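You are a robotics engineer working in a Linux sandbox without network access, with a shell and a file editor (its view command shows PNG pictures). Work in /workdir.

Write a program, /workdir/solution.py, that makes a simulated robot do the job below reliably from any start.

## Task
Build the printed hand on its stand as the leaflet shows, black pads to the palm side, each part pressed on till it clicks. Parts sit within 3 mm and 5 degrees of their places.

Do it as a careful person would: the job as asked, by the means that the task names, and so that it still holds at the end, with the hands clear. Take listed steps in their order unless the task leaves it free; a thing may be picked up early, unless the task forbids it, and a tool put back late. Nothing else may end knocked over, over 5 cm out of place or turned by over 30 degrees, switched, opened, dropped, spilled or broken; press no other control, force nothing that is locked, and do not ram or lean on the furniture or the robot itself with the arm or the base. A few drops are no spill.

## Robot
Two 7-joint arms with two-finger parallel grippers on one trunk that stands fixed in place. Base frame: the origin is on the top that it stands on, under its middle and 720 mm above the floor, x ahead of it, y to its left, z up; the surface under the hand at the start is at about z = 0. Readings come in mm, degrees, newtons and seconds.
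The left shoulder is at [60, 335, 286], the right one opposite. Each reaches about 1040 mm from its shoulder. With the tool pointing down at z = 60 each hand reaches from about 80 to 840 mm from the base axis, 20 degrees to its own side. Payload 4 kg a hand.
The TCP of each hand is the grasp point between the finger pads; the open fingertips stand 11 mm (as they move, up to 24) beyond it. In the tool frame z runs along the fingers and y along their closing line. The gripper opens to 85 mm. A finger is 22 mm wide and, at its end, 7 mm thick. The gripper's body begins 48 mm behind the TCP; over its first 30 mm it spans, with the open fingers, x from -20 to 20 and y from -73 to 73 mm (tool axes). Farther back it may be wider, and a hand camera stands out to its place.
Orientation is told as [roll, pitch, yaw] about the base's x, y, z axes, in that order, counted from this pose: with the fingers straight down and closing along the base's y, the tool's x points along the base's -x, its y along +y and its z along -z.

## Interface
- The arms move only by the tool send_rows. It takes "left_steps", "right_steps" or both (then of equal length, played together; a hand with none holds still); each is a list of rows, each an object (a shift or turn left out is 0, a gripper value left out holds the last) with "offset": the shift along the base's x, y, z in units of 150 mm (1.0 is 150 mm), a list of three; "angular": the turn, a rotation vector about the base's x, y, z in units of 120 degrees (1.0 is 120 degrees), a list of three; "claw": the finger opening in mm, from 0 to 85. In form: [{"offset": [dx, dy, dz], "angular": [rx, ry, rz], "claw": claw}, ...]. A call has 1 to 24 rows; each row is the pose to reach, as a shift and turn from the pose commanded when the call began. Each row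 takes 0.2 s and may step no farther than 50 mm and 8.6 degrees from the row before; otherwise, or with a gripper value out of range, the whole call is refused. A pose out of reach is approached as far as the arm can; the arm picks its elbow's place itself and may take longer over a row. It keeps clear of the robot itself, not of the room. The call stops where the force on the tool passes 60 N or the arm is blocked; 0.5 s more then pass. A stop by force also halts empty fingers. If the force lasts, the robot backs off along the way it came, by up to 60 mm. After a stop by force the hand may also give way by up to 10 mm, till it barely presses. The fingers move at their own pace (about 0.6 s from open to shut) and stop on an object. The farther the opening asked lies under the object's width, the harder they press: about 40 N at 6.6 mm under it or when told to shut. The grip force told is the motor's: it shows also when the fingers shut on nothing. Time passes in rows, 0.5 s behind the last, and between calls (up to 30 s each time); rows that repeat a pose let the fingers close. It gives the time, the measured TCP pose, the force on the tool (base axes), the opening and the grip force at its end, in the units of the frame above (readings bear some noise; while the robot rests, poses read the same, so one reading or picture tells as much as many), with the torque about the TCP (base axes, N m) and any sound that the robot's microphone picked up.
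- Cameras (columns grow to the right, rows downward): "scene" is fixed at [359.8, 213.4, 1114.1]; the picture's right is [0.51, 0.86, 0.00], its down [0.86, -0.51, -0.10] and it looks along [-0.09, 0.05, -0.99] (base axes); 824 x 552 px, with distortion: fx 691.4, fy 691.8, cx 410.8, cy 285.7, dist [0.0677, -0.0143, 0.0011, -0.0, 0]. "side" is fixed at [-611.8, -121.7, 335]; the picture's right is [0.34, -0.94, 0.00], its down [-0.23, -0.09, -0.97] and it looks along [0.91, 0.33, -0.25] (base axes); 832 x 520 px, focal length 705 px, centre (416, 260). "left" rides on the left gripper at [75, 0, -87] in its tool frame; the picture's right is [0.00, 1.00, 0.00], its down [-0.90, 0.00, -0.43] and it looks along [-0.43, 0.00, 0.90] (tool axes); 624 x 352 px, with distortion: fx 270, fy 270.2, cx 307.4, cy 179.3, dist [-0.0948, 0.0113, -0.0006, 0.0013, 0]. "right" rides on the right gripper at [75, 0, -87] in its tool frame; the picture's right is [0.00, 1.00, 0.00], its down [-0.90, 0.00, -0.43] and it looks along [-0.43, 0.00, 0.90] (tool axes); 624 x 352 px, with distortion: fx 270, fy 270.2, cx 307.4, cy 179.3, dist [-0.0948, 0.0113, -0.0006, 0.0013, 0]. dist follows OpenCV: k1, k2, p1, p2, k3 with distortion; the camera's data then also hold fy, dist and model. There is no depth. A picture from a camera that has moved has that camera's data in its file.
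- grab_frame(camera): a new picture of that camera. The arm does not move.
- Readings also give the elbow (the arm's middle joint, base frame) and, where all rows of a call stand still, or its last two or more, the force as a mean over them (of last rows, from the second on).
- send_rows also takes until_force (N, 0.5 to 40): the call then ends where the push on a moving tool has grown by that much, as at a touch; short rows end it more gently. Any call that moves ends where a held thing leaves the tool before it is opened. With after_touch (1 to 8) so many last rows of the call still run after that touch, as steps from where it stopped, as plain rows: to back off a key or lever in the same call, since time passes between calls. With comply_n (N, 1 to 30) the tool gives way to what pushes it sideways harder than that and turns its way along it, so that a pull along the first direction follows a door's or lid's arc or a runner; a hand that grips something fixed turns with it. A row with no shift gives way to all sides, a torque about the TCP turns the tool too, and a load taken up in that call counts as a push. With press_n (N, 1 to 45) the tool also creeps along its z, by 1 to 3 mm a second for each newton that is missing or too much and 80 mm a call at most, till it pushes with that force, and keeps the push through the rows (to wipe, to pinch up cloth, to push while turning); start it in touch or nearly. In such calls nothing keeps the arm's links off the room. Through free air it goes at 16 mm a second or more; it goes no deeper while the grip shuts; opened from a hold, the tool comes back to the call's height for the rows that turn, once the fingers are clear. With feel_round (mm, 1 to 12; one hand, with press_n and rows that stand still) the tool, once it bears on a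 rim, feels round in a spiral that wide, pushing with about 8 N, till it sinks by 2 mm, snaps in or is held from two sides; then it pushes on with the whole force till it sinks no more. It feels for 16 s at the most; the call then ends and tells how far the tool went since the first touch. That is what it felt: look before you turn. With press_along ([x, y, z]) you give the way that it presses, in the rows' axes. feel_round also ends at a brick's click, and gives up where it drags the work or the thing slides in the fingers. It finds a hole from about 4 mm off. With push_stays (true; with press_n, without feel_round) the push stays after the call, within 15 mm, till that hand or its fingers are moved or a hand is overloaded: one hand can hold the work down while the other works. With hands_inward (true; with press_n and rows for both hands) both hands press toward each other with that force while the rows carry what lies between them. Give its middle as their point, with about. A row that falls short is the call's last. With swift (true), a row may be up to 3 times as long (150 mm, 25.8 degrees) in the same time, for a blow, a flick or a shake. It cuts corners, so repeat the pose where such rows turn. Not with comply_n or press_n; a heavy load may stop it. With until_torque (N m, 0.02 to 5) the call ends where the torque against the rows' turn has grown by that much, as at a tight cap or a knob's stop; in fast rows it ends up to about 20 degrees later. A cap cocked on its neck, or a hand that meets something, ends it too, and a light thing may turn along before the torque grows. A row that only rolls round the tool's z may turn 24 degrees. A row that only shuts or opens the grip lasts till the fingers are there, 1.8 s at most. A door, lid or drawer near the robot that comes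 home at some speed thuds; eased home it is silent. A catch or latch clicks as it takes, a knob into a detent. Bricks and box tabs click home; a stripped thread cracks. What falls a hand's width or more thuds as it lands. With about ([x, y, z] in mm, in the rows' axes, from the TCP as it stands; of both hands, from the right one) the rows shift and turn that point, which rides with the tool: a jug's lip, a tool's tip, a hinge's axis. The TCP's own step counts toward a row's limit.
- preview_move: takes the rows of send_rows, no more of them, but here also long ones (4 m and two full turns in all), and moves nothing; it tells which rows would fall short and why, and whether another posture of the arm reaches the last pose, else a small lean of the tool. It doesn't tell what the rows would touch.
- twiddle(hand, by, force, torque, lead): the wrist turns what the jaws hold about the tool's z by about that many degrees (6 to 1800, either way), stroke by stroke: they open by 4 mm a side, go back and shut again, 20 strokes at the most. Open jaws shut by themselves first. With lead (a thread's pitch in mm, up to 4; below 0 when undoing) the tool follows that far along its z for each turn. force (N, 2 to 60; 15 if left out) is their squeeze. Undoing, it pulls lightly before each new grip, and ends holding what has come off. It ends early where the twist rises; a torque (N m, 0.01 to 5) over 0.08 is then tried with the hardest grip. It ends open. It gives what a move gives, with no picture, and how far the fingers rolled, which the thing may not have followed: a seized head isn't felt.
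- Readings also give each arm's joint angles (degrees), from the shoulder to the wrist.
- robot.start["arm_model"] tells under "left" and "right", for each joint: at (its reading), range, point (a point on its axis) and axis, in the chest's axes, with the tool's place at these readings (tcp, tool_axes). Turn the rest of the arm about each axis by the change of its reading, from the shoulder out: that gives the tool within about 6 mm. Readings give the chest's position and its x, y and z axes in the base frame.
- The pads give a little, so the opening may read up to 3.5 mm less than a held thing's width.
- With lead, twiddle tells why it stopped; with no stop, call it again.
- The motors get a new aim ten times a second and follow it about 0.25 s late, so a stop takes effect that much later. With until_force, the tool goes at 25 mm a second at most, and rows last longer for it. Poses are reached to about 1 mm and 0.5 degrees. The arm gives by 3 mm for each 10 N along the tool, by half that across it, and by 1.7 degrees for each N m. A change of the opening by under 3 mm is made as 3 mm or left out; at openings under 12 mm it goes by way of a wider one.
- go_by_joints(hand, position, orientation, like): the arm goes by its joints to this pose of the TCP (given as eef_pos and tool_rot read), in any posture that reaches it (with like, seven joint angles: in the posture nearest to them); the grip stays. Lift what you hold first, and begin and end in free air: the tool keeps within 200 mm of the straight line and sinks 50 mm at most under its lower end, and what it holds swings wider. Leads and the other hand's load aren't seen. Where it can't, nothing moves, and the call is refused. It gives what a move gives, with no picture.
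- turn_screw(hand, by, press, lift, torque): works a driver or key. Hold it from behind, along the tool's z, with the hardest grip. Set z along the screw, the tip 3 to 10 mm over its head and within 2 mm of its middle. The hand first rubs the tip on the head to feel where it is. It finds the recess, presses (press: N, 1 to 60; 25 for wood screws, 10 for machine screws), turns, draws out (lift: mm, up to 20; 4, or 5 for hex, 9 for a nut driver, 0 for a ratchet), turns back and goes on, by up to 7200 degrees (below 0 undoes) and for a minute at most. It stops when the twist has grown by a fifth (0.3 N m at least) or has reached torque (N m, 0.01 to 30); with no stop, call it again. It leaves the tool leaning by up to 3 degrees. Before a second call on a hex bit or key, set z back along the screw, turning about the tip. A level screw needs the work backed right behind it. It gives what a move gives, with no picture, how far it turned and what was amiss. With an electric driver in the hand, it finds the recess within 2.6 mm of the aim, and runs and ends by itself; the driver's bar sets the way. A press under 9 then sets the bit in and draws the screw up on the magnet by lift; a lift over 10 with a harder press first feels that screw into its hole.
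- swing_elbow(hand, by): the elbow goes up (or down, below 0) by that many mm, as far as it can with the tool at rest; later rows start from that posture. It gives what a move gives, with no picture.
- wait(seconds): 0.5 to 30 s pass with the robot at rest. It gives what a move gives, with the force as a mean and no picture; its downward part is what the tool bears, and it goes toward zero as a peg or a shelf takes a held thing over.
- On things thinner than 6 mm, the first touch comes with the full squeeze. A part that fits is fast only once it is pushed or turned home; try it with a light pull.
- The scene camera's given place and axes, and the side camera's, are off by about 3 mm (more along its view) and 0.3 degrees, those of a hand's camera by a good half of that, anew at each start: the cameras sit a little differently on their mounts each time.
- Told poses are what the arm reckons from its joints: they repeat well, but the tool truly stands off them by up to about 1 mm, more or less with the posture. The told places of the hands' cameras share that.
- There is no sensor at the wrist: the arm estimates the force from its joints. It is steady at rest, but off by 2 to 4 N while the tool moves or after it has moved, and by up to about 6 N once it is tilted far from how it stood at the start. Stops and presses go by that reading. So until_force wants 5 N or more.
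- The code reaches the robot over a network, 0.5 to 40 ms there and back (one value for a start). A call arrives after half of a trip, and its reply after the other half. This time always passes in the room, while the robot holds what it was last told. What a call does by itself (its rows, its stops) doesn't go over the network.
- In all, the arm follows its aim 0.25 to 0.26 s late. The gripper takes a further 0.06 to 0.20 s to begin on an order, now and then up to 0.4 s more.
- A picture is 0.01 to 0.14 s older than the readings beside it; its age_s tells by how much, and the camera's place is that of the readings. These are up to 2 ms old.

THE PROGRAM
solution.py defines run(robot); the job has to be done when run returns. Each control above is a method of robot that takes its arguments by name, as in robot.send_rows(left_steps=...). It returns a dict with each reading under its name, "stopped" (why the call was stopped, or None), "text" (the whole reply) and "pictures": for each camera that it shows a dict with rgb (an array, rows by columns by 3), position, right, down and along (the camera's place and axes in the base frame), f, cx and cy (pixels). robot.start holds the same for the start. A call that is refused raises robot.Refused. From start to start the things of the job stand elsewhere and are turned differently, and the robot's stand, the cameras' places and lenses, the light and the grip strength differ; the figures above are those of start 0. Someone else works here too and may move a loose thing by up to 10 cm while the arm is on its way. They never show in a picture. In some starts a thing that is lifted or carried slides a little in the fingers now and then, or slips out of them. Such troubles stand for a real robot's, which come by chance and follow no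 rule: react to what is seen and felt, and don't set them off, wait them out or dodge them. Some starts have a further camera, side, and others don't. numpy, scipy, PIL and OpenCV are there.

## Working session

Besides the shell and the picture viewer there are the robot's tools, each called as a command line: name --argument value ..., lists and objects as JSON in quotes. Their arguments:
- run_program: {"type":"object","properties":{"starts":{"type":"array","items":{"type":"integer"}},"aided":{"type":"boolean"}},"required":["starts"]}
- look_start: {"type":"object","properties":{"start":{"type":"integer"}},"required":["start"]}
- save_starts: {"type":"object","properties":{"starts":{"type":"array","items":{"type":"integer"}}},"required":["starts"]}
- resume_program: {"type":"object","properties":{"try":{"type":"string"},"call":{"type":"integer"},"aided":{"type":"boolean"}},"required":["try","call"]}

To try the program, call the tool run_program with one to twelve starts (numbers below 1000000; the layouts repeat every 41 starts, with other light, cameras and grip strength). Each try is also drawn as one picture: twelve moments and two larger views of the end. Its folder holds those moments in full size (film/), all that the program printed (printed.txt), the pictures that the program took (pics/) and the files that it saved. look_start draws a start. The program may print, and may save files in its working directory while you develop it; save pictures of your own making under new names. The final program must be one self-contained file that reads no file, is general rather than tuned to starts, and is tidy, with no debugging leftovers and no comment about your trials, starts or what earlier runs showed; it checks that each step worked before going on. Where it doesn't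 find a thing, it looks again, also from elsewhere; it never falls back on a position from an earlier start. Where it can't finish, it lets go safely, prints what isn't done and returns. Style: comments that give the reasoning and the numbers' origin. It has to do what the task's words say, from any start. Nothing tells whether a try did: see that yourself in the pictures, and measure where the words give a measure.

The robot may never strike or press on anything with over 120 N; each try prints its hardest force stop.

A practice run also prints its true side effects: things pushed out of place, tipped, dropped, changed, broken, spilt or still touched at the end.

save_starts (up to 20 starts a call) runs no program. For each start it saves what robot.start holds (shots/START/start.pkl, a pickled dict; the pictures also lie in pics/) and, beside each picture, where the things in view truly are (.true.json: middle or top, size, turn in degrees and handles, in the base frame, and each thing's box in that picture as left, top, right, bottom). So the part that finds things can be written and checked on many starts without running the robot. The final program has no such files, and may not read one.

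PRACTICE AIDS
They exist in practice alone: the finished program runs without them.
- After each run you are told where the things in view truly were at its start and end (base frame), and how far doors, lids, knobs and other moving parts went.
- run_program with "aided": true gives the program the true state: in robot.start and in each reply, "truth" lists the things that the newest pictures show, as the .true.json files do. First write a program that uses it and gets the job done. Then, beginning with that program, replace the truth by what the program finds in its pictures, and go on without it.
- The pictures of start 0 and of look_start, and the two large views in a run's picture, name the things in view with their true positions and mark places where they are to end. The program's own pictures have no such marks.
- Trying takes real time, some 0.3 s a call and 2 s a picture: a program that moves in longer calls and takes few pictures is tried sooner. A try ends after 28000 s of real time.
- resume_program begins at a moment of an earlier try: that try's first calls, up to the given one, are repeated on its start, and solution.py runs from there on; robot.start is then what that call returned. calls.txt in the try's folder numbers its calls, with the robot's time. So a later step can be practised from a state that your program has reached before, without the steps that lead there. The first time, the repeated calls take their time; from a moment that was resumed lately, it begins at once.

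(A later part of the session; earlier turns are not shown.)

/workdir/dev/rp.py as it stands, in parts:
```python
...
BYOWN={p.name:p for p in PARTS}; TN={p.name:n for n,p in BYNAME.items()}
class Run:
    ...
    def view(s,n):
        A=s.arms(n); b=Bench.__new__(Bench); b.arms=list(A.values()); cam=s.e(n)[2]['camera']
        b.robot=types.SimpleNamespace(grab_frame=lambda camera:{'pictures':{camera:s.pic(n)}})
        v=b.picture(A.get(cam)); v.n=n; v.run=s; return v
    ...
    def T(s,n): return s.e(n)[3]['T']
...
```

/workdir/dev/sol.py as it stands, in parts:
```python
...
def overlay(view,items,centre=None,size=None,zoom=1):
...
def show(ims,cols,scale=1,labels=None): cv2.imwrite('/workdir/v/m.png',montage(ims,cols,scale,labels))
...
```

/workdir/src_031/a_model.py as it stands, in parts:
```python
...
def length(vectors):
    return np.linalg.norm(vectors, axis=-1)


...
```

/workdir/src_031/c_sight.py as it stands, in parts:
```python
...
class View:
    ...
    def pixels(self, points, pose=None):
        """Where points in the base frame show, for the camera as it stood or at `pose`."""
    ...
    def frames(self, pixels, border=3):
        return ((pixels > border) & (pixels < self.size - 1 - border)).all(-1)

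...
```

```bash
cd /workdir/dev; export OMP_NUM_THREADS=1 OPENBLAS_NUM_THREADS=1; cat > t_case.py <<'E'
from rp import *
r=Run(sys.argv[1]); name=sys.argv[2]; n0=int(sys.argv[3])
part=BYOWN[name]
t=r.T(r.grabs[-1][0]).get(TN[name]); print(t)
c=np.array(t['centre'],float)
ims=[];labs=[]
for e in r.grabs:
    n=e[0]
    if n<n0: continue
    cam=e[3]['cam']
    d=length(np.array(cam['position'])-c)
    if d>330: continue
    v=r.view(n)
    if not v.frames(v.pixels([c]))[0]: continue
    ims.append(overlay(v,[],c,100,3)); labs.append(f'{n} d{d:.0f}')
    if len(ims)>=15: break
show(ims,5,1,labs)
E
python t_case.py 032_start32813 "orange fingertip" 647 2>&1 | tail -5
```

```text
{'name': 'orange fingertip', 'centre': [271.0, -354.0, 13.0], 'size': [19.0, 19.0, 25.0], 'yaw': 113.0, 'tilt': 180, 'foot_top_z': [0.0, 25.0]}
```

View /workdir/v/m.png

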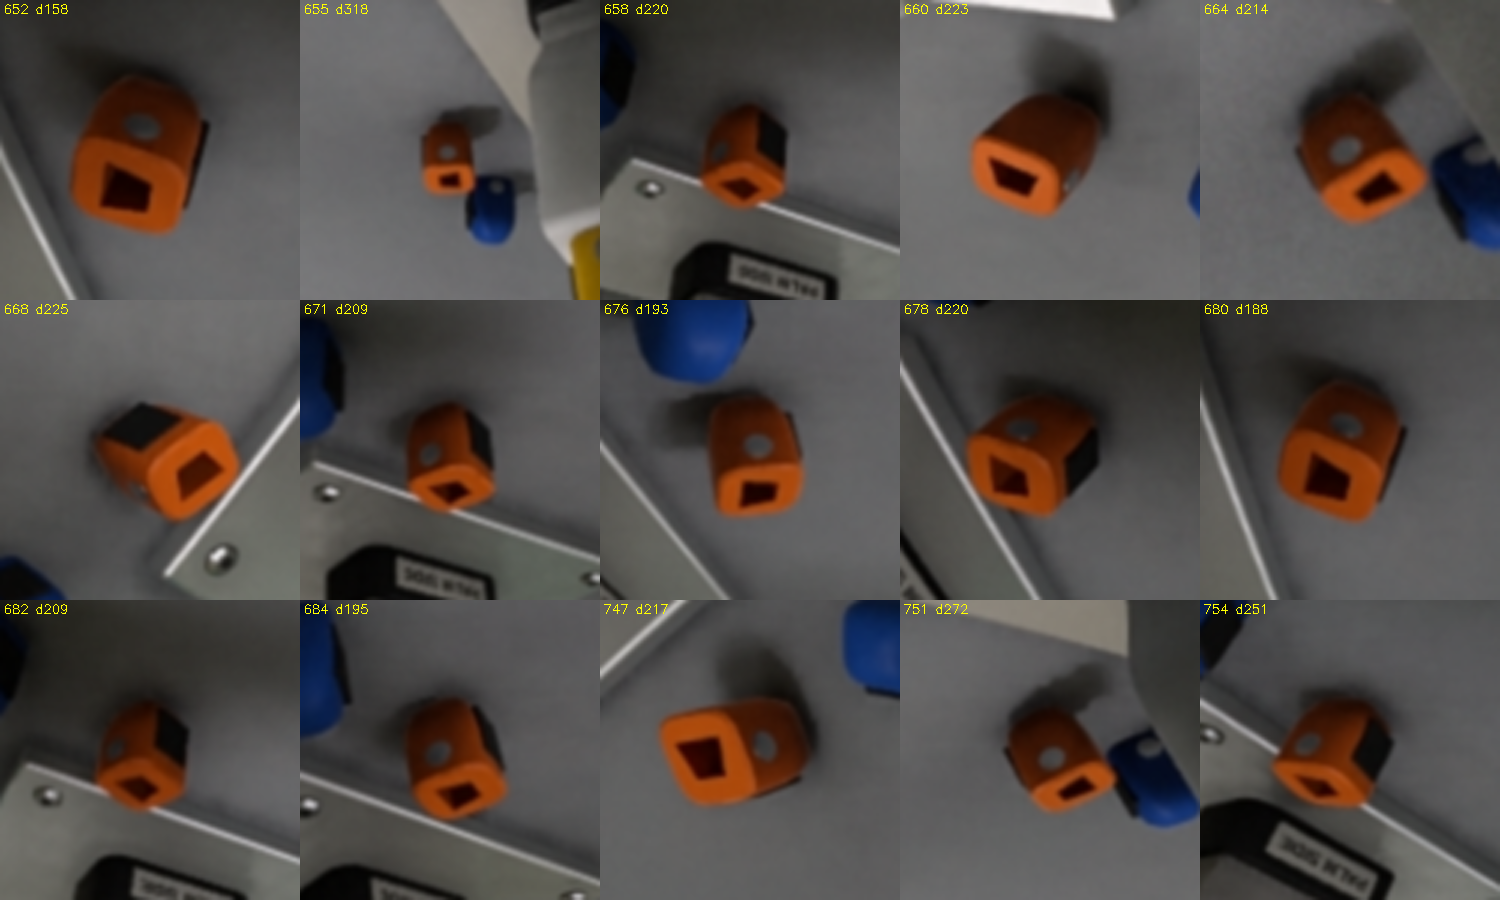

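```bash
cd /workdir/dev; export OMP_NUM_THREADS=1 OPENBLAS_NUM_THREADS=1; sed -i 's/if d>330/if d>float(sys.argv[4]) if len(sys.argv)>4 else d>330/' t_case.py; python t_case.py 032_start32830 "thumb link" 116 480 2>&1 | tail -5; cat ../src/e_plan.py
```

```text
{'name': 'red thumb link', 'centre': [21.0, 22.0, 9.0], 'size': [19.0, 19.0, 44.0], 'yaw': 135.0, 'tilt': 91, 'foot_top_z': [-1.0, 19.0]}
# ------------------------------------------------------------------- planning

BACK_OFF = 55.0     # the hand comes and goes this far along its own axis: more than a link's height
WIDE = 85.0         # fingers wide open, out of their camera's way

Way = namedtuple("Way", "cost arm grip opening")


def backed_off(tool, mm=BACK_OFF):
    return tool @ shift(z=-mm)


def from_above(tool):
    """Whether the fingers close level and lean no more than the hand's body allows."""
    return abs(tool[2, 1]) < 0.2 and lean_of(tool) < 62


def grips_for(thing):
    part = thing.part
    grips = [grip for grip in part.grips if from_above(thing.pose @ grip.tool)]
    if thing.standing():
        return grips
    # To be fetched out of a corner, a fallen part may be taken any way round, or by its ends.
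    level = shift(*thing.middle()) @ flat(yaw=yaw_of(thing.pose @ spin([0, 90, 0])))
    return grips + [part.grip(inverse(thing.pose) @ level @ grip_at(0, 0, yaw, lean))
                    for yaw in range(0, 360, 15) for lean in LEANS]


def raised(tools, floor=2):
    """The tools raised, where need be, till the fingers' lowest corner is at that height."""
    tools = tools.copy()
    tools[..., 2, 3] += np.maximum(floor - moved(tools, SQUARE * (11, 17, 24))[..., 2].min(-1), 0)
    return tools


class Planner:
    """Finds poses and routes that keep the arms, and what they hold, clear of everything."""

    def __init__(self, bench):
        self.bench = bench
        self.rests = {}
        self.trails = {arm.side: [] for arm in bench.arms}      # waypoints that have served lately
        self.tried = []     # part, arm and tool pose of each grip that has been gone for
        self.chance = np.random.default_rng(0)

    def obstacles(self, arm, skip=None, resting=True):
        """The other arm counts as at rest, since it goes there before this one works."""
        other = self.bench.other(arm)
        joints = self.rests[other][1] if resting else None
        return (self.bench.solids(1, [skip], arm.stand) + wall_solids(self.bench.stand)
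                + other.solids(20, joints))

    @staticmethod
    def hand_room(tools, opening, solids):
        balls = gripper_balls(opening)
        places = moved(tools, balls[:, :3])
        return (np.minimum(distance(places, solids), 4 * places[..., 2] - 3 * balls[:, 3])
                - balls[:, 3]).min(-1)

    @staticmethod
    def link_room(arm, joints, solids):
        places, radii = arm.link_balls(joints)
        return (distance(places, solids) - radii).min(-1) - 8

    def room(self, arm, tools, opening, solids, back=0):
        """The least gap round arm and hand at each pose and on the way back from it."""
        room = self.hand_room(tools, opening, solids)
        for mm in np.linspace(0, back, 5)[1:] if back else []:
            free = room > 0
            hand = self.hand_room(backed_off(tools[free], mm), opening, solids)
            room[free] = np.minimum(room[free], hand)
        for mm in {0, back}:
            free = room > 0
            if free.any():
                joints, good = arm.posture(backed_off(tools[free], mm))
                links = np.where(good, self.link_room(arm, joints, solids), -1)
                room[free] = np.minimum(room[free], links)
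        return room

    def room_to_look(self, arm, tools):
        """The same for fingers that may come shut and open only there."""
        solids = self.obstacles(arm)
        return np.min([self.room(arm, tools, WIDE, solids), self.hand_room(tools, 45, solids),
                       self.hand_room(tools, 5, solids)], 0)

    # Routes.

    def choose_rest(self, arm):
        """High up and drawn in, as far from the stand and the other arm as the walls allow."""
        polar = np.array([(arm.outward * bearing, radius, 340.0, 0, 0, 0)
                          for radius in (240, 300) for bearing in range(-50, 71, 10)])
        poses = arm.unpolar(polar)
        solids = wall_solids(self.bench.stand) + trunk_solids(20)
        rooms = self.room(arm, poses, WIDE, solids).reshape(2, -1)
        free = rooms > min(25, rooms.max() - 8)
        # It has to get there, so the first bearing that is blocked ends the choice.
        blocked = np.maximum.accumulate(~free & np.maximum.accumulate(free, 1), 1)
        merit = arm.outward * polar[:, 0] + 0.1 * polar[:, 1]
        pose = poses[np.argmax(merit + 1000 * (free & ~blocked).ravel())]
        self.rests[arm] = pose, arm.posture(pose[None])[0][0]

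    def route(self, arm, goal, solids, refused=(), care=1.0):
        """The quickest clear chain of joint moves to the goal, as poses and postures; or None.

        Rows would let the elbow wander off on long ways, so these go by the joints. Where no
        roomy route is found, it looks for a tighter one (less `care`) among more waypoints.
        """
        ends, trail = np.array([arm.aim, goal]), self.trails[arm.side]
        poses = np.array([*ends, *trail, *self.waypoints(arm, ends, 0 if care == 1 else 250)])
        joints, good = arm.posture(poses)
        good &= self.hand_room(poses, arm.opening, solids) > 3
        good &= self.link_room(arm, joints, solids) > 0
        good[:2], joints[0] = True, arm.joints
        poses, joints, known = poses[good], joints[good], good[:2 + len(trail)].sum()
        turns = np.abs(joints[:, None] - joints).max(2)
        balls = gripper_balls(arm.opening)
        if arm.held:
            load = arm.held.balls()
            balls = np.vstack([balls, np.c_[moved(arm.hold, load[:, :3]), load[:, 3]]])

        def gaps(tools, postures):
            """The room round the hand, under it, and round the arm."""
            places = moved(tools, balls[:, :3])
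            # The bench counts as 50 mm high, since a link may have been moved to anywhere on it.
            return np.transpose([(distance(places, solids) - balls[:, 3]).min(1),
                                 (places[..., 2] - balls[:, 3]).min(1) - 50,
                                 self.link_room(arm, postures, solids)])

        at_ends = np.minimum(gaps(ends, joints[:2]) - 2, 3)
        if at_ends[1, [0, 2]].min() < -4:
            return None
        errors = np.zeros((len(poses), 3))      # of the arm's model, known only at the ends
        errors[:2] = (ends - arm.forward(joints[:2])[0])[:, :3, 3]

        def clear(i, j):
            postures = np.linspace(joints[i], joints[j], int(turns[i, j] / 1.5) + 13)
            tools = arm.forward(postures)[0]
            tools[:, :3, 3] += np.linspace(errors[i], errors[j], len(tools))
            # Near its ends a route may be as tight as they are; elsewhere it keeps 15 mm off.
            away = length(tools[:, None, :3, 3] - ends[:, :3, 3])[..., None]
            needed = np.minimum((at_ends + 0.1 * care * away).min(1), (15 * care, 6, 5 * care))
            return (gaps(tools, postures) > needed).all()

        costs = turns + 20                  # a stop takes as long as 20 degrees
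        if care < 1:
            costs[:known, :known] /= 4      # the way that led into a maze leads out of it again
            costs[costs > 110] = 0          # new ways through one are found in short legs
        for leg in refused:
            costs[np.ix_(*np.abs(leg[:, None] - joints).max(2) < 8)] = 0
        checked = set()
        for _ in range(int(300 / care)):
            before = dijkstra(costs, indices=0, return_predecessors=True)[1]
            if before[1] < 0:
                break
            chain = [1]
            while chain[0]:
                chain.insert(0, before[chain[0]])
            for leg in zip(chain, chain[1:]):
                if leg not in checked and not clear(*leg):
                    costs[leg] = costs[leg[::-1]] = 0
                    break
                checked.add(leg)
            else:
                self.trails[arm.side] = trail[-24:] + list(poses[chain[:-1]])
                return [(poses[k], joints[k]) for k in chain[1:]]
        return self.route(arm, goal, solids, refused, 0.3) if care == 1 else None

    def can_carry(self, thing, way, goal):
        """Whether there will be a route to the goal once the thing is lifted."""
        solids = self.obstacles(way.arm, thing)
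        arm = copy.copy(way.arm)
        arm.aim = backed_off(thing.pose @ way.grip.tool)
        arm.joints, arm.opening = arm.posture(arm.aim[None])[0][0], way.grip.width
        arm.held, arm.hold = thing.part, inverse(way.grip.tool)
        return self.route(arm, goal, solids) is not None

    def waypoints(self, arm, ends, scattered):
        """Poses behind and above both ends and between them, and so many more by chance."""
        first, last = arm.polar(ends)
        points = [arm.polar(backed_off(ends, mm)) for mm in (50, 110)]
        for end, far in ((first, last), (last, first), ((first + last) / 2,) * 2):
            points.append([(end[0], radius, end[2] + rise, *turned)
                           for rise in (45, 110, 200, 290) if end[2] + rise < 480
                           for radius in {end[1], max(end[1] - 90, 240), 280, min(end[1] + 90, 460)}
                           for turned in {tuple(end[3:]), (far[3], 0, 0)}])
        points.append(np.linspace(first, last, scattered) + self.chance.normal(
            (0, 0, 80, 0, 0, 0), (12, 90, 80, 50, 12, 12), (scattered, 6)))
        return arm.unpolar(np.vstack([each for each in points if len(each)]))

    # Places to look from.

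    def viewpoints(self, arm, targets, lowest):
        """Tool poses, drawn by chance, whose camera has one of the targets in its picture."""
        count, draw = 500, self.chance.uniform
        poses = np.tile(np.eye(4), (count, 1, 1))
        pitch = self.chance.choice([0, 0, 0, 15, 30, -15], count)
        poses[:, :3, :3] = Rotation.from_euler("ZY", np.c_[draw(-180, 180, count), -pitch],
                                               degrees=True).as_matrix() @ DOWN[:3, :3]
        cameras = poses @ arm.camera
        rays = np.c_[draw(-0.95, 0.95, count), draw(-0.45, 0.4, count), np.ones(count)]
        rays = (cameras[:, :3, :3] @ rays[..., None])[..., 0]
        targets = targets[self.chance.integers(len(targets), size=count)]
        drop = lowest + 220 * draw(0, 1, count) ** 2 + cameras[:, 2, 3] - targets[:, 2]
        poses[:, :3, 3] = targets + rays * (drop / rays[:, 2])[:, None] - cameras[:, :3, 3]
        return poses[rays[:, 2] < -0.45]

    def best_views(self, lens, spots, worth, lowest, last_arm):
        """Arms and poses to look from, the best first.

        Each of `spots` is a set of points that must all show; worth(eyes) tells what it would
        bring to see each spot from each eye.
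        """
        choices = []
        for arm in self.bench.arms:
            tools = self.viewpoints(arm, np.array([points.mean(0) for points, _ in spots]), lowest)
            cameras = tools @ arm.camera
            gains = worth(cameras[:, :3, 3]).astype(float)
            for k, (points, _) in enumerate(spots):
                hidden = screened(moved(inverse(tools), points).reshape(-1, 3), arm.camera[:3, 3],
                                  finger_solids(np.eye(4), WIDE - 6))
                gains[:, k] *= (lens[arm].frames(lens[arm].pixels(points, cameras), 14).all(1)
                                & ~hidden.reshape(len(tools), -1).any(1))
            effort = np.abs(arm.polar(tools) - arm.polar(arm.aim[None])) @ (5, 1, 1, 2, 3, 3)
            gains /= (1 + effort / 1500 + 0.7 * (arm is not last_arm))[:, None]
            best = np.argsort(-gains.sum(1))[:250]
            best = best[self.room_to_look(arm, tools[best]) > 15][:40]
            for i in best:
                gain = sum(gains[i, k] for k, (points, solids) in enumerate(spots)
                           if gains[i, k] and not screened(points, cameras[i, :3, 3], solids).any())
                if gain > 0:
                    choices.append((gain, arm, tools[i]))
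        return [choice[1:] for choice in sorted(choices, key=lambda choice: -choice[0])]

    # Grips.

    def can_seat(self, arm, part, grip):
        if arm.stand is None or not grip.direct:
            return False
        tool = arm.stand @ part.seat @ grip.tool
        tools = np.array([shift(z=z) @ tool for z in np.linspace(0, part.hover, 4)])
        return (self.room(arm, tools, part.width + 12, self.obstacles(arm)) > 0).all()

    def failures(self, part, arm, tool):
        """How often much the same grip has come to nothing, since the part is still there."""
        changes = [inverse(tool) @ old for *who, old in self.tried if who == [part, arm]]
        return sum(length(each[:3, 3]) < 20 and length(spin_of(each)) < 20 for each in changes)

    def ways_to_lift(self, thing, grips):
        """Every arm and opening that can take the thing by one of the grips, the best first."""
        ways, plain = [], thing.pose @ np.array([grip.tool for grip in grips])
        aside = backed_off(plain, 13)
        aside[:, 2] = plain[:, 2]
        # Shallower grips, by their cost: at the stand's plate the fingers must stop higher, at a
        # column or the mast they must stop short, and by the stand's block both.
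        depths = {0: raised(plain), 65: raised(plain, PLATE[2] + 2), 70: raised(aside),
                  130: raised(backed_off(plain, 7), PLATE[2] + 2)}
        for arm, gap, shallow in itertools.product(self.bench.arms, (17, 10), depths):
            tools, solids = depths[shallow], self.obstacles(arm, thing)
            openings = gap + 1 + 3 * np.round([(grip.width - 1) / 3 for grip in grips])
            for opening in set(openings):
                some = np.flatnonzero(openings == opening)
                rooms = self.room(arm, tools[some], opening, solids, BACK_OFF)
                for k, room in zip(some[rooms > 0], rooms[rooms > 0]):
                    failures = self.failures(thing.part, arm, tools[k])
                    grip = Grip(inverse(thing.pose) @ tools[k], grips[k].width,
                                grips[k].direct and not shallow and not failures)
                    cost = lean_of(tools[k]) + 25 * max(0, grip.width - thing.part.width - 1) ** 0.5
                    cost += 6 * max(0, 8 - room) + 15 * (gap < 12) + shallow + 150 * failures
                    ways.append(Way(cost, arm, grip, opening))
        return sorted(ways, key=BY_COST)

    def direct_ways(self, thing, last_arm):
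        """The ways to lift it that also serve to press it on, with their travel counted in."""
        direct, part = [], thing.part
        # Only on the bench is it sure to stand straight; on a peg it can hang askew.
        if not thing.standing() or thing.pose[2, 3] > 3:
            return direct
        for way in self.ways_to_lift(thing, [grip for grip in part.grips if grip.direct]):
            arm, tool = way.arm, way.grip.tool
            if self.can_seat(arm, part, way.grip):
                stops = np.array([arm.aim, thing.pose @ tool, arm.stand @ part.seat @ tool])
                twists = arm.polar(stops)[:, 3]
                effort = (np.abs(np.diff(twists)).sum() / 20 + 12 * (arm is not last_arm)
                          + np.maximum(np.abs(twists[1:]) - 140, 0).sum())
                direct.append(way._replace(cost=way.cost + effort))
        return sorted(direct, key=BY_COST)

    def free_spots(self, thing, keep_off):
        """Points on the bench with room round them, the handiest first."""
        bench = self.bench
        spots = bench.grid(35, 20, 70)
        free = distance(spots, bench.solids(1, [thing]))
        effort = length(spots - thing.middle()) + 0.5 * length(spots - bench.stand[:3, 3])
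        effort += 6 * np.maximum(80 - free, 0)
        effort += 5 * np.maximum(140 - spots[:, 0], 0)      # better well before the mast
        if keep_off is not None:
            effort += 10 * np.maximum(150 - length(spots - keep_off), 0)
        effort[free < (85 if thing.part is PALM else 35)] = np.inf
        return spots[np.argsort(effort)] * (1, 1, 0)

    def stopovers(self, thing, ways, keep_off=None):
        """Ways to lift the thing, each with a pose on a free spot where it is easier to take.

        It is stood up for a direct grip. A fallen part that the hand can't lean in on far
        enough for that is laid down again, turned so that it can. So is one that is partly
        hidden in a column's foot, since its ends may have been mixed up.
        """
        part, middle = thing.part, thing.middle()
        nexts = [(arm, grip) for arm, grip in itertools.product(self.bench.arms, part.grips)
                 if grip.direct and lean_of(grip.tool) < 1 and self.can_seat(arm, part, grip)]
        if thing.standing() or min(length(middle - arm.base) for arm in self.bench.arms) > 70:
            yield from self.ways_to_put(thing, ways, np.eye(4), nexts, keep_off)
        if not thing.standing():
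            lying = shift(*-middle[:2], -ground_at(self.bench.stand, middle)) @ thing.pose
            nexts = [(arm, grip) for arm, grip in itertools.product(self.bench.arms, part.grips)
                     if from_above(lying @ grip.tool) and abs(lean_of(grip.tool) - 45) < 1]
            yield from self.ways_to_put(thing, ways, lying, nexts, keep_off)

    def ways_to_put(self, thing, ways, attitude, nexts, keep_off):
        """Ways and poses to put the thing down in that attitude for one of the next grips."""
        def cost(way):
            leans = lean_of(np.array([thing.pose, attitude]) @ way.grip.tool)
            return way.cost + leans.max() - leans[0]

        ways = sorted((way for way in ways if from_above(attitude @ way.grip.tool)), key=cost)[:16]
        spots = self.free_spots(thing, keep_off)
        for batch in (spots[:25], spots[25:100:2], spots[100:300:4]) if ways else ():
            poses = np.array([flat(x, y, yaw) for x, y, _ in batch for yaw in range(0, 360, 30)])
            poses, handy = poses @ attitude, np.zeros(len(poses), bool)
            for arm, grip in nexts:
                # A spot must still serve when the part ends up a little off it.
                inward = shift(*15 * unit(arm.base - batch.mean(0)))
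                handy |= np.all([self.room(arm, raised(off @ poses @ grip.tool), grip.width + 17,
                                           self.obstacles(arm, thing), BACK_OFF) > 5
                                 for off in (np.eye(4), inward)], 0)
            for way in ways if handy.any() else ():
                arm, tools = way.arm, raised(poses[handy] @ way.grip.tool)
                rooms = self.room(arm, tools, way.opening, self.obstacles(arm, thing), BACK_OFF)
                change = arm.polar(tools) - arm.polar((thing.pose @ way.grip.tool)[None])
                costs = np.abs(change) @ (6, 1, 0, 2, 4, 4) + 20 * np.maximum(6 - rooms, 0)
                if rooms.max() > 0:
                    yield way, poses[handy][np.where(rooms > 0, costs, np.inf).argmin()]
```

View /workdir/v/m.png

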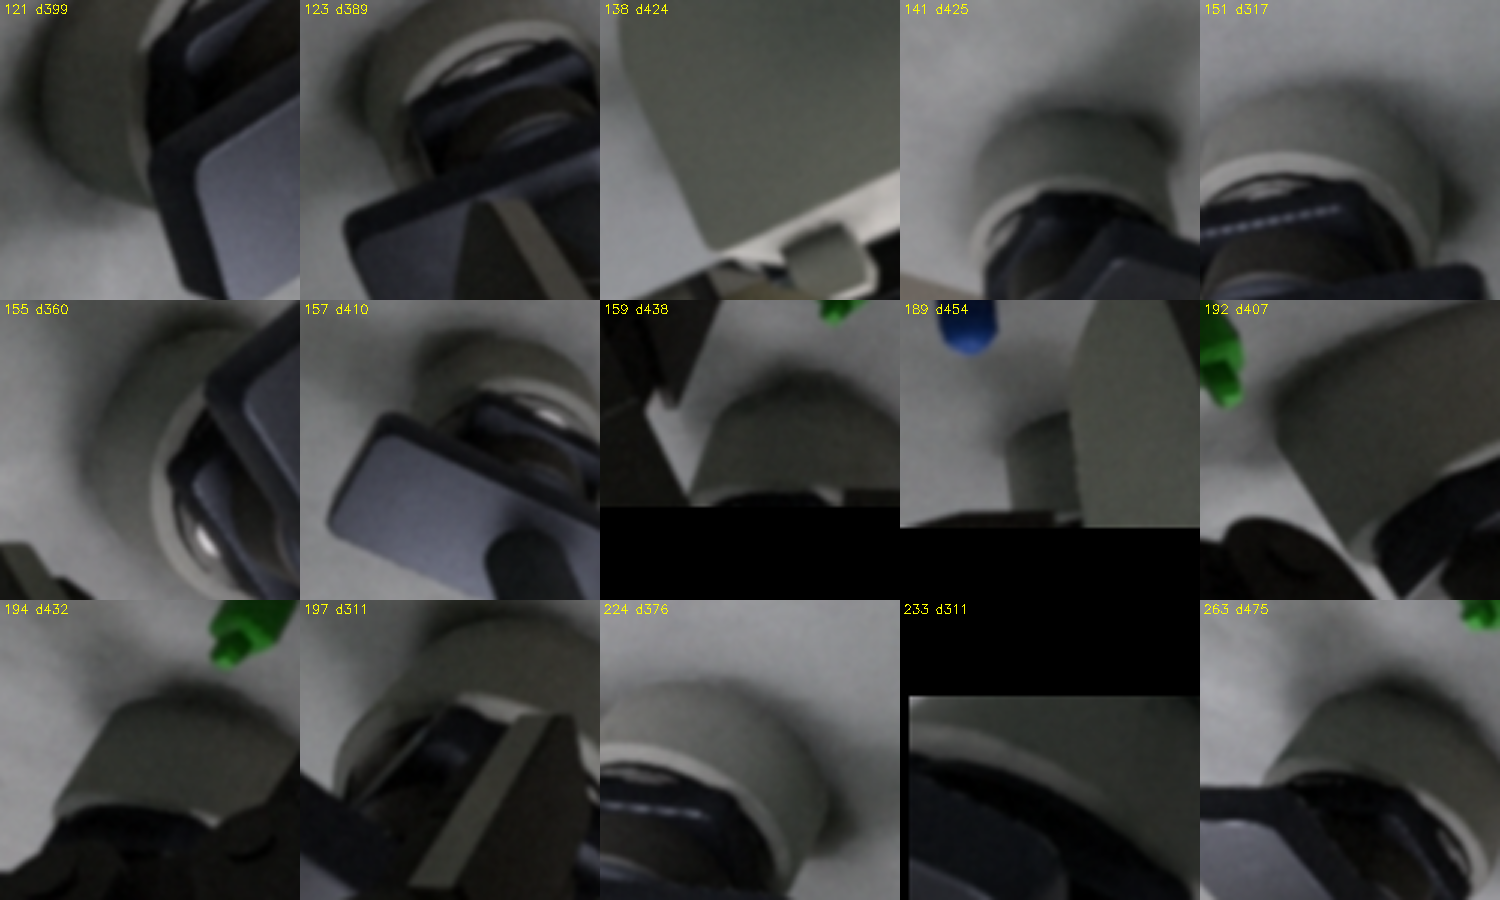

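```bash
cd /workdir; cat src/a_parts.py; sed -n 1,60p src/a_model.py
```

```text
# ---------------------------------------------------------------------- parts
# A part's frame lies in the mouth of its socket: z up, x to the thumb's side,
# the black pad towards -y. Sizes were measured in close pictures.

PEG = 10.0          # height of the small pegs
HALF = 9.5          # half the width of a link or fingertip
PAD_MIDDLE = 13.0   # the grip's middle, beyond the TCP: 11 mm short of the fingers' ends
LEANS = 0, 15, -15, 30, -30, 45, -45, 58, -58       # of the hand, about its closing line

# A convex piece of a thing's picture. Its rim is brighter inside (sign 1), darker (-1) or either
# (0), and is lost within the pieces in `hidden`. A flat one only shows from where it is `facing`.
Piece = namedtuple("Piece", "corners sign hidden facing", defaults=((), None))
# A grip's tool pose is told in the part's frame. A direct one also serves to press the part on.
Grip = namedtuple("Grip", "tool width direct")


def rounded(half_x, half_y, radius, z):
    """A level rectangle with rounded corners."""
    return np.vstack([corners(np.array([-1, 1]) * (half_x - radius * (1 - np.cos(angle))),
                              np.array([-1, 1]) * (half_y - radius * (1 - np.sin(angle))), [z])
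                      for angle in np.linspace(0, np.pi / 2, 5)])


def grip_at(x, z, yaw, lean):
    return shift(x, 0, z) @ spin([0, 0, yaw]) @ spin([0, lean, 0]) @ DOWN @ shift(z=-PAD_MIDDLE)


# The plate's rounded rim shows 2 mm under its top. Its sides can shine like that top, so its
# near edges are left out.
LABEL = Piece(corners((-20, 20), [-17.5], (11, 22)), 1, facing=(0, -1, 0.2))
STAND = [Piece(SQUARE * (PLATE - (0, 0, 2)), 1, [Piece(SQUARE * (PLATE - (2, 2, 8)), 1)]),
         Piece(np.vstack([rounded(28, 17, 8, 6), rounded(28, 17, 8, SEAT_HEIGHT)]), -1, [LABEL])]


class Part:
    """A link or a fingertip."""
    width = 2 * HALF    # between the fingers
    socket = PEG        # how far it sinks onto its peg
    hover = 65          # carried this far over its seat, it clears the tallest link
    faint = 0.6         # this share of its outline may be lost in shade or glare
    play = (0.4, 0.3, 2, 0.3, 0.5, 0.5)     # in the jaws, along and about its own axes

    def __init__(self, name, colour, step, height, pegged, under, peg):
        self.name, self.colour, self.step = name, colour, step
        self.under = under              # the part whose peg it goes onto
        self.seat = shift(*peg) @ (under.seat if under else np.eye(4))      # in the stand's frame
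        self.height, self.pegged = height, pegged
        self.top = height - PEG if pegged else height
        self.middle = np.array([0, 0, self.top / 2 + 3 * pegged])
        self.pieces = self.outline()
        self.grips = self.ways_to_grip()

    def outline(self):
        """Its coloured body and peg, then the pad and the two steel pins that have no colour."""
        circle = 3.2 * np.exp(1j * np.radians(range(0, 360, 45)))
        pad = corners((-5.6, 5.6), (-9.3, -10), (4, self.top - (4 if self.pegged else 8.5)))
        marks = [Piece(pad, -1, facing=(0, -1, 0))]
        marks += [Piece(np.c_[np.full(8, side * HALF), circle.real, 5 + circle.imag], -1,
                        facing=(side, 0, 0)) for side in (1, -1)]
        foot = rounded(HALF, HALF, 5.5, 0)
        if not self.pegged:
            dome = [rounded(*np.cos(a) * np.array([9.1, 9.1, 5.5]), self.top - 10 * (1 - np.sin(a)))
                    for a in np.radians([0, 25, 50, 75])]
            return [Piece(np.vstack([foot] + dome), 1, marks)] + marks
        body = Piece(np.vstack([foot, rounded(9, 9, 5.5, self.top - 1.3),
                                rounded(7.7, 7.7, 4.5, self.top)]), 1)
        key = np.array([(-5.2, 3.7), (5.2, 3.7), (3.2, -3.7), (-3.2, -3.7)])
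        peg = Piece(np.vstack([np.c_[key * size, np.full(4, self.top + z)]
                               for size, z in ((1, 0), (1, PEG - 2.5), (0.68, PEG))]), 1)
        return [body._replace(hidden=[peg] + marks), peg._replace(hidden=[body])] + marks

    def ways_to_grip(self):
        """Only an upright grip across the pad is direct: it fits between the built fingers."""
        z = max(14, (self.top - 9) * self.pegged)       # the fingers end above its foot
        return [self.grip(grip_at(0, z, yaw, lean), lean == 0 and yaw % 180 == 0)
                for yaw in range(0, 360, 15) for lean in LEANS]

    def grip(self, tool, direct=False):
        body = np.vstack([piece.corners for piece in self.pieces if piece.sign > 0])
        return Grip(tool, 2 * np.abs(moved(inverse(tool), body)[:, 1]).max(), direct)

    def solids(self, pose, skin):
        body = box(pose, (-4.5, -4.5, 3), (4.5, 4.5, self.top - 4), 5 + skin)
        peg = box(pose, (-5.2, -3.7, self.top), (5.2, 3.7, self.height), skin)
        return [body, peg] if self.pegged else [body]

    def balls(self):
        return np.array([(0, 0, z, 11) for z in np.linspace(8, self.height - 10, 3)])


class Palm(Part):
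    """The palm: a slab on a narrow wrist, with a ledge for the thumb."""
    TOP, LEDGE = 84.0, 40.0
    PEGS = 35.25, 11.75, -11.75, -35.25     # along its top, one for each finger
    width, socket, hover, faint = 26, 15, 42, 0.35
    play = (1.5, 0.4, 2, 0.4, 2, 1)

    def __init__(self):
        super().__init__("palm", "white", 2, self.TOP + PEG, True, None, (0, 0, SEAT_HEIGHT))

    def outline(self):
        """Its upward faces, which in a shadow are darker than the bench, and its upper pad."""
        body = Piece(corners((-47, 48), (-14, 14), (self.LEDGE - 1, self.TOP)), 0)
        return [Piece(corners((-47, 47), (-13, 13), [self.TOP]), 0),
                Piece(corners((47, 75), (-13, 13), [self.LEDGE]), 0, [body]),
                Piece(corners((-38, 38), [-13.5], (60, 77)), -1, facing=(0, -1, 0))]

    def ways_to_grip(self):
        """Pressing on wants a grip over the socket; the others only serve to fetch it."""
        ways = [(0, 0), (0, 15), (0, -15), (25, 0), (-25, 0)]
        ways += [(33 * side, lean * side) for side in (1, -1) for lean in (20, 40, 60)]
        return [Grip(grip_at(x, self.TOP - 13, 0, lean) @ flat(yaw=yaw), self.width, x == 0)
                for x, lean in ways for yaw in (0, 180)]

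    def solids(self, pose, skin):
        return [box(pose, (-47, -13, 0), (47, 13, self.TOP), skin),
                box(pose, (47, -13, 20), (75, 13, self.LEDGE), skin),
                box(pose, (-41, -4, self.TOP), (41, 4, self.height), skin),
                box(pose, (58, -4, self.LEDGE), (69, 4, self.LEDGE + PEG), skin)]

    def balls(self):
        return np.array([(x, 0, z, 18) for z, xs in ((14, (-14, 14)), (42, (-32, 0, 32)),
                                                     (36, [60]), (72, (-34, 0, 34))) for x in xs])


def parts_of_the_hand():
    """All parts by the leaflet's steps (step 1 is the stand); within a step, the lowest first."""
    palm = Palm()
    thumb = Part("thumb link", "red", 3, 44, True, palm, (63.7, 0, Palm.LEDGE))
    parts = [palm, thumb, Part("thumb tip", "red", 4, 29, False, thumb, (0, 0, thumb.top))]
    # Per finger, the heights of long link, short link and tip.
    fingers = {"orange": (48, 35, 25), "blue": (52, 38, 26), "green": (49, 36, 25),
               "yellow": (41, 31, 23)}
    for (colour, heights), x in zip(fingers.items(), Palm.PEGS):
        under, peg = palm, (x, 0, Palm.TOP)
        names = f"long {colour} link", f"short {colour} link", f"{colour} fingertip"
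        for step, name, height in zip((5, 6, 7), names, heights):
            parts.append(Part(name, colour, step, height, step < 7, under, peg))
            under, peg = parts[-1], (0, 0, parts[-1].top)
    return sorted(parts, key=lambda part: (part.step, part.seat[2, 3] + part.height))


PARTS = parts_of_the_hand()
PALM = PARTS[0]
"""Builds the printed hand on its stand, in the leaflet's order.

The fixed camera finds the stand, the leaflet and most parts. The hand cameras
are calibrated on the stand and then tell the parts apart and find their pads.
Each part is gripped across its pad, measured in the fingers and pressed on
till it clicks. A part that can't be gripped that way where it is (too near the
robot, hemmed in, fallen over) is first stood on a free spot of the table.

Lengths are in mm, angles in degrees, forces in N; poses are 4 x 4 matrices.
"""
import copy
import itertools
from collections import Counter, namedtuple
from operator import attrgetter

import cv2
import numpy as np
from scipy.ndimage import map_coordinates
from scipy.sparse.csgraph import dijkstra
from scipy.spatial.transform import Rotation


class Setback(Exception):
    """A step didn't work; it is worth looking afresh and trying again."""


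class DeadEnd(Exception):
    """Trying again won't help."""


# ---------------------------------------------------------------------- poses

def shift(x=0.0, y=0.0, z=0.0):
    pose = np.eye(4)
    pose[:3, 3] = x, y, z
    return pose


def spin(vector):
    pose = np.eye(4)
    pose[:3, :3] = cv2.Rodrigues(np.radians(np.asarray(vector, float)))[0]
    return pose


def spin_of(pose):
    return Rotation.from_matrix(pose[..., :3, :3]).as_rotvec(degrees=True)


def flat(x=0.0, y=0.0, yaw=0.0):
    return shift(x, y) @ spin([0, 0, yaw])


def yaw_of(pose):
    return np.degrees(np.arctan2(pose[..., 1, 0], pose[..., 0, 0]))


def lean_of(tool):
    """How far the fingers are from pointing straight down."""
    return np.degrees(np.arccos(np.clip(-tool[..., 2, 2], -1, 1)))
```

```bash
cd /workdir; cmp solution.py dev/solution_031.py && echo same; diff -r src src_031 && echo srcsame; cat dev/build.py; ls dev | tr '\n' ' '; cat dev/ed.py
```

```text
same
srcsame
import sys,glob,os
os.chdir('/workdir')
def text(): return '\n\n'.join(open(f).read().rstrip('\n')+'\n' for f in sorted(glob.glob('src/*.py')))
if __name__=='__main__':
    t=text()
    for extra in sys.argv[1:]: t+='\n\n'+open(f'dev/{extra}.py').read()
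    open('solution.py','w').write(t); compile(t,'solution.py','exec'); print(t.count('\n'),'lines')
base.py build.py cam.py drop.py drop2.py dry.py ed.py f.sh fake.py held.py held2.py hook.py lay.py lie.py looks.py mk.sh montage.py near.py pm.py probe.py probe_eval.py res.py resid.py rp.py seq.py slips.py smoke.py sol.py solution_019.py solution_020.py solution_022.py solution_027.py solution_028.py solution_029.py solution_030.py solution_031.py stands.json stands_rough.json surv.py t00.py t00b.py t00c.py t00d.py t01.py t06.py t06b.py t06c.py t06d.py t06e.py t06f.py t06g.py t06h.py t1.py t10.py t11.py t12.py t13.py t14.py t15.py t18.py t2.py t23.py t23b.py t25.py t3.py t37.py t4.py t5.py t56.py t6.py t7.py t8.py t9.py t_case.py tid.py tlead.py tlead2.py tlead3.py tpd.py tpd2.py tpe.py tpe2.py tpe3.py tpl.py tpm.py tpm2.py tpm3.py tpm4.py tsc.py tst.py tsv.py un.py why.py def sub(f,*pairs):
    f='/workdir/'+f; s=open(f).read()
    for a,b in zip(pairs[::2],pairs[1::2]):
        assert a in s,(f,a); s=s.replace(a,b)
    open(f,'w').write(s)
def cut(f,a,b,new):
    f='/workdir/'+f; s=open(f).read(); i=s.index(a); j=s.index(b,i) if b else len(s)
    open(f,'w').write(s[:i]+new+s[j:])
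```

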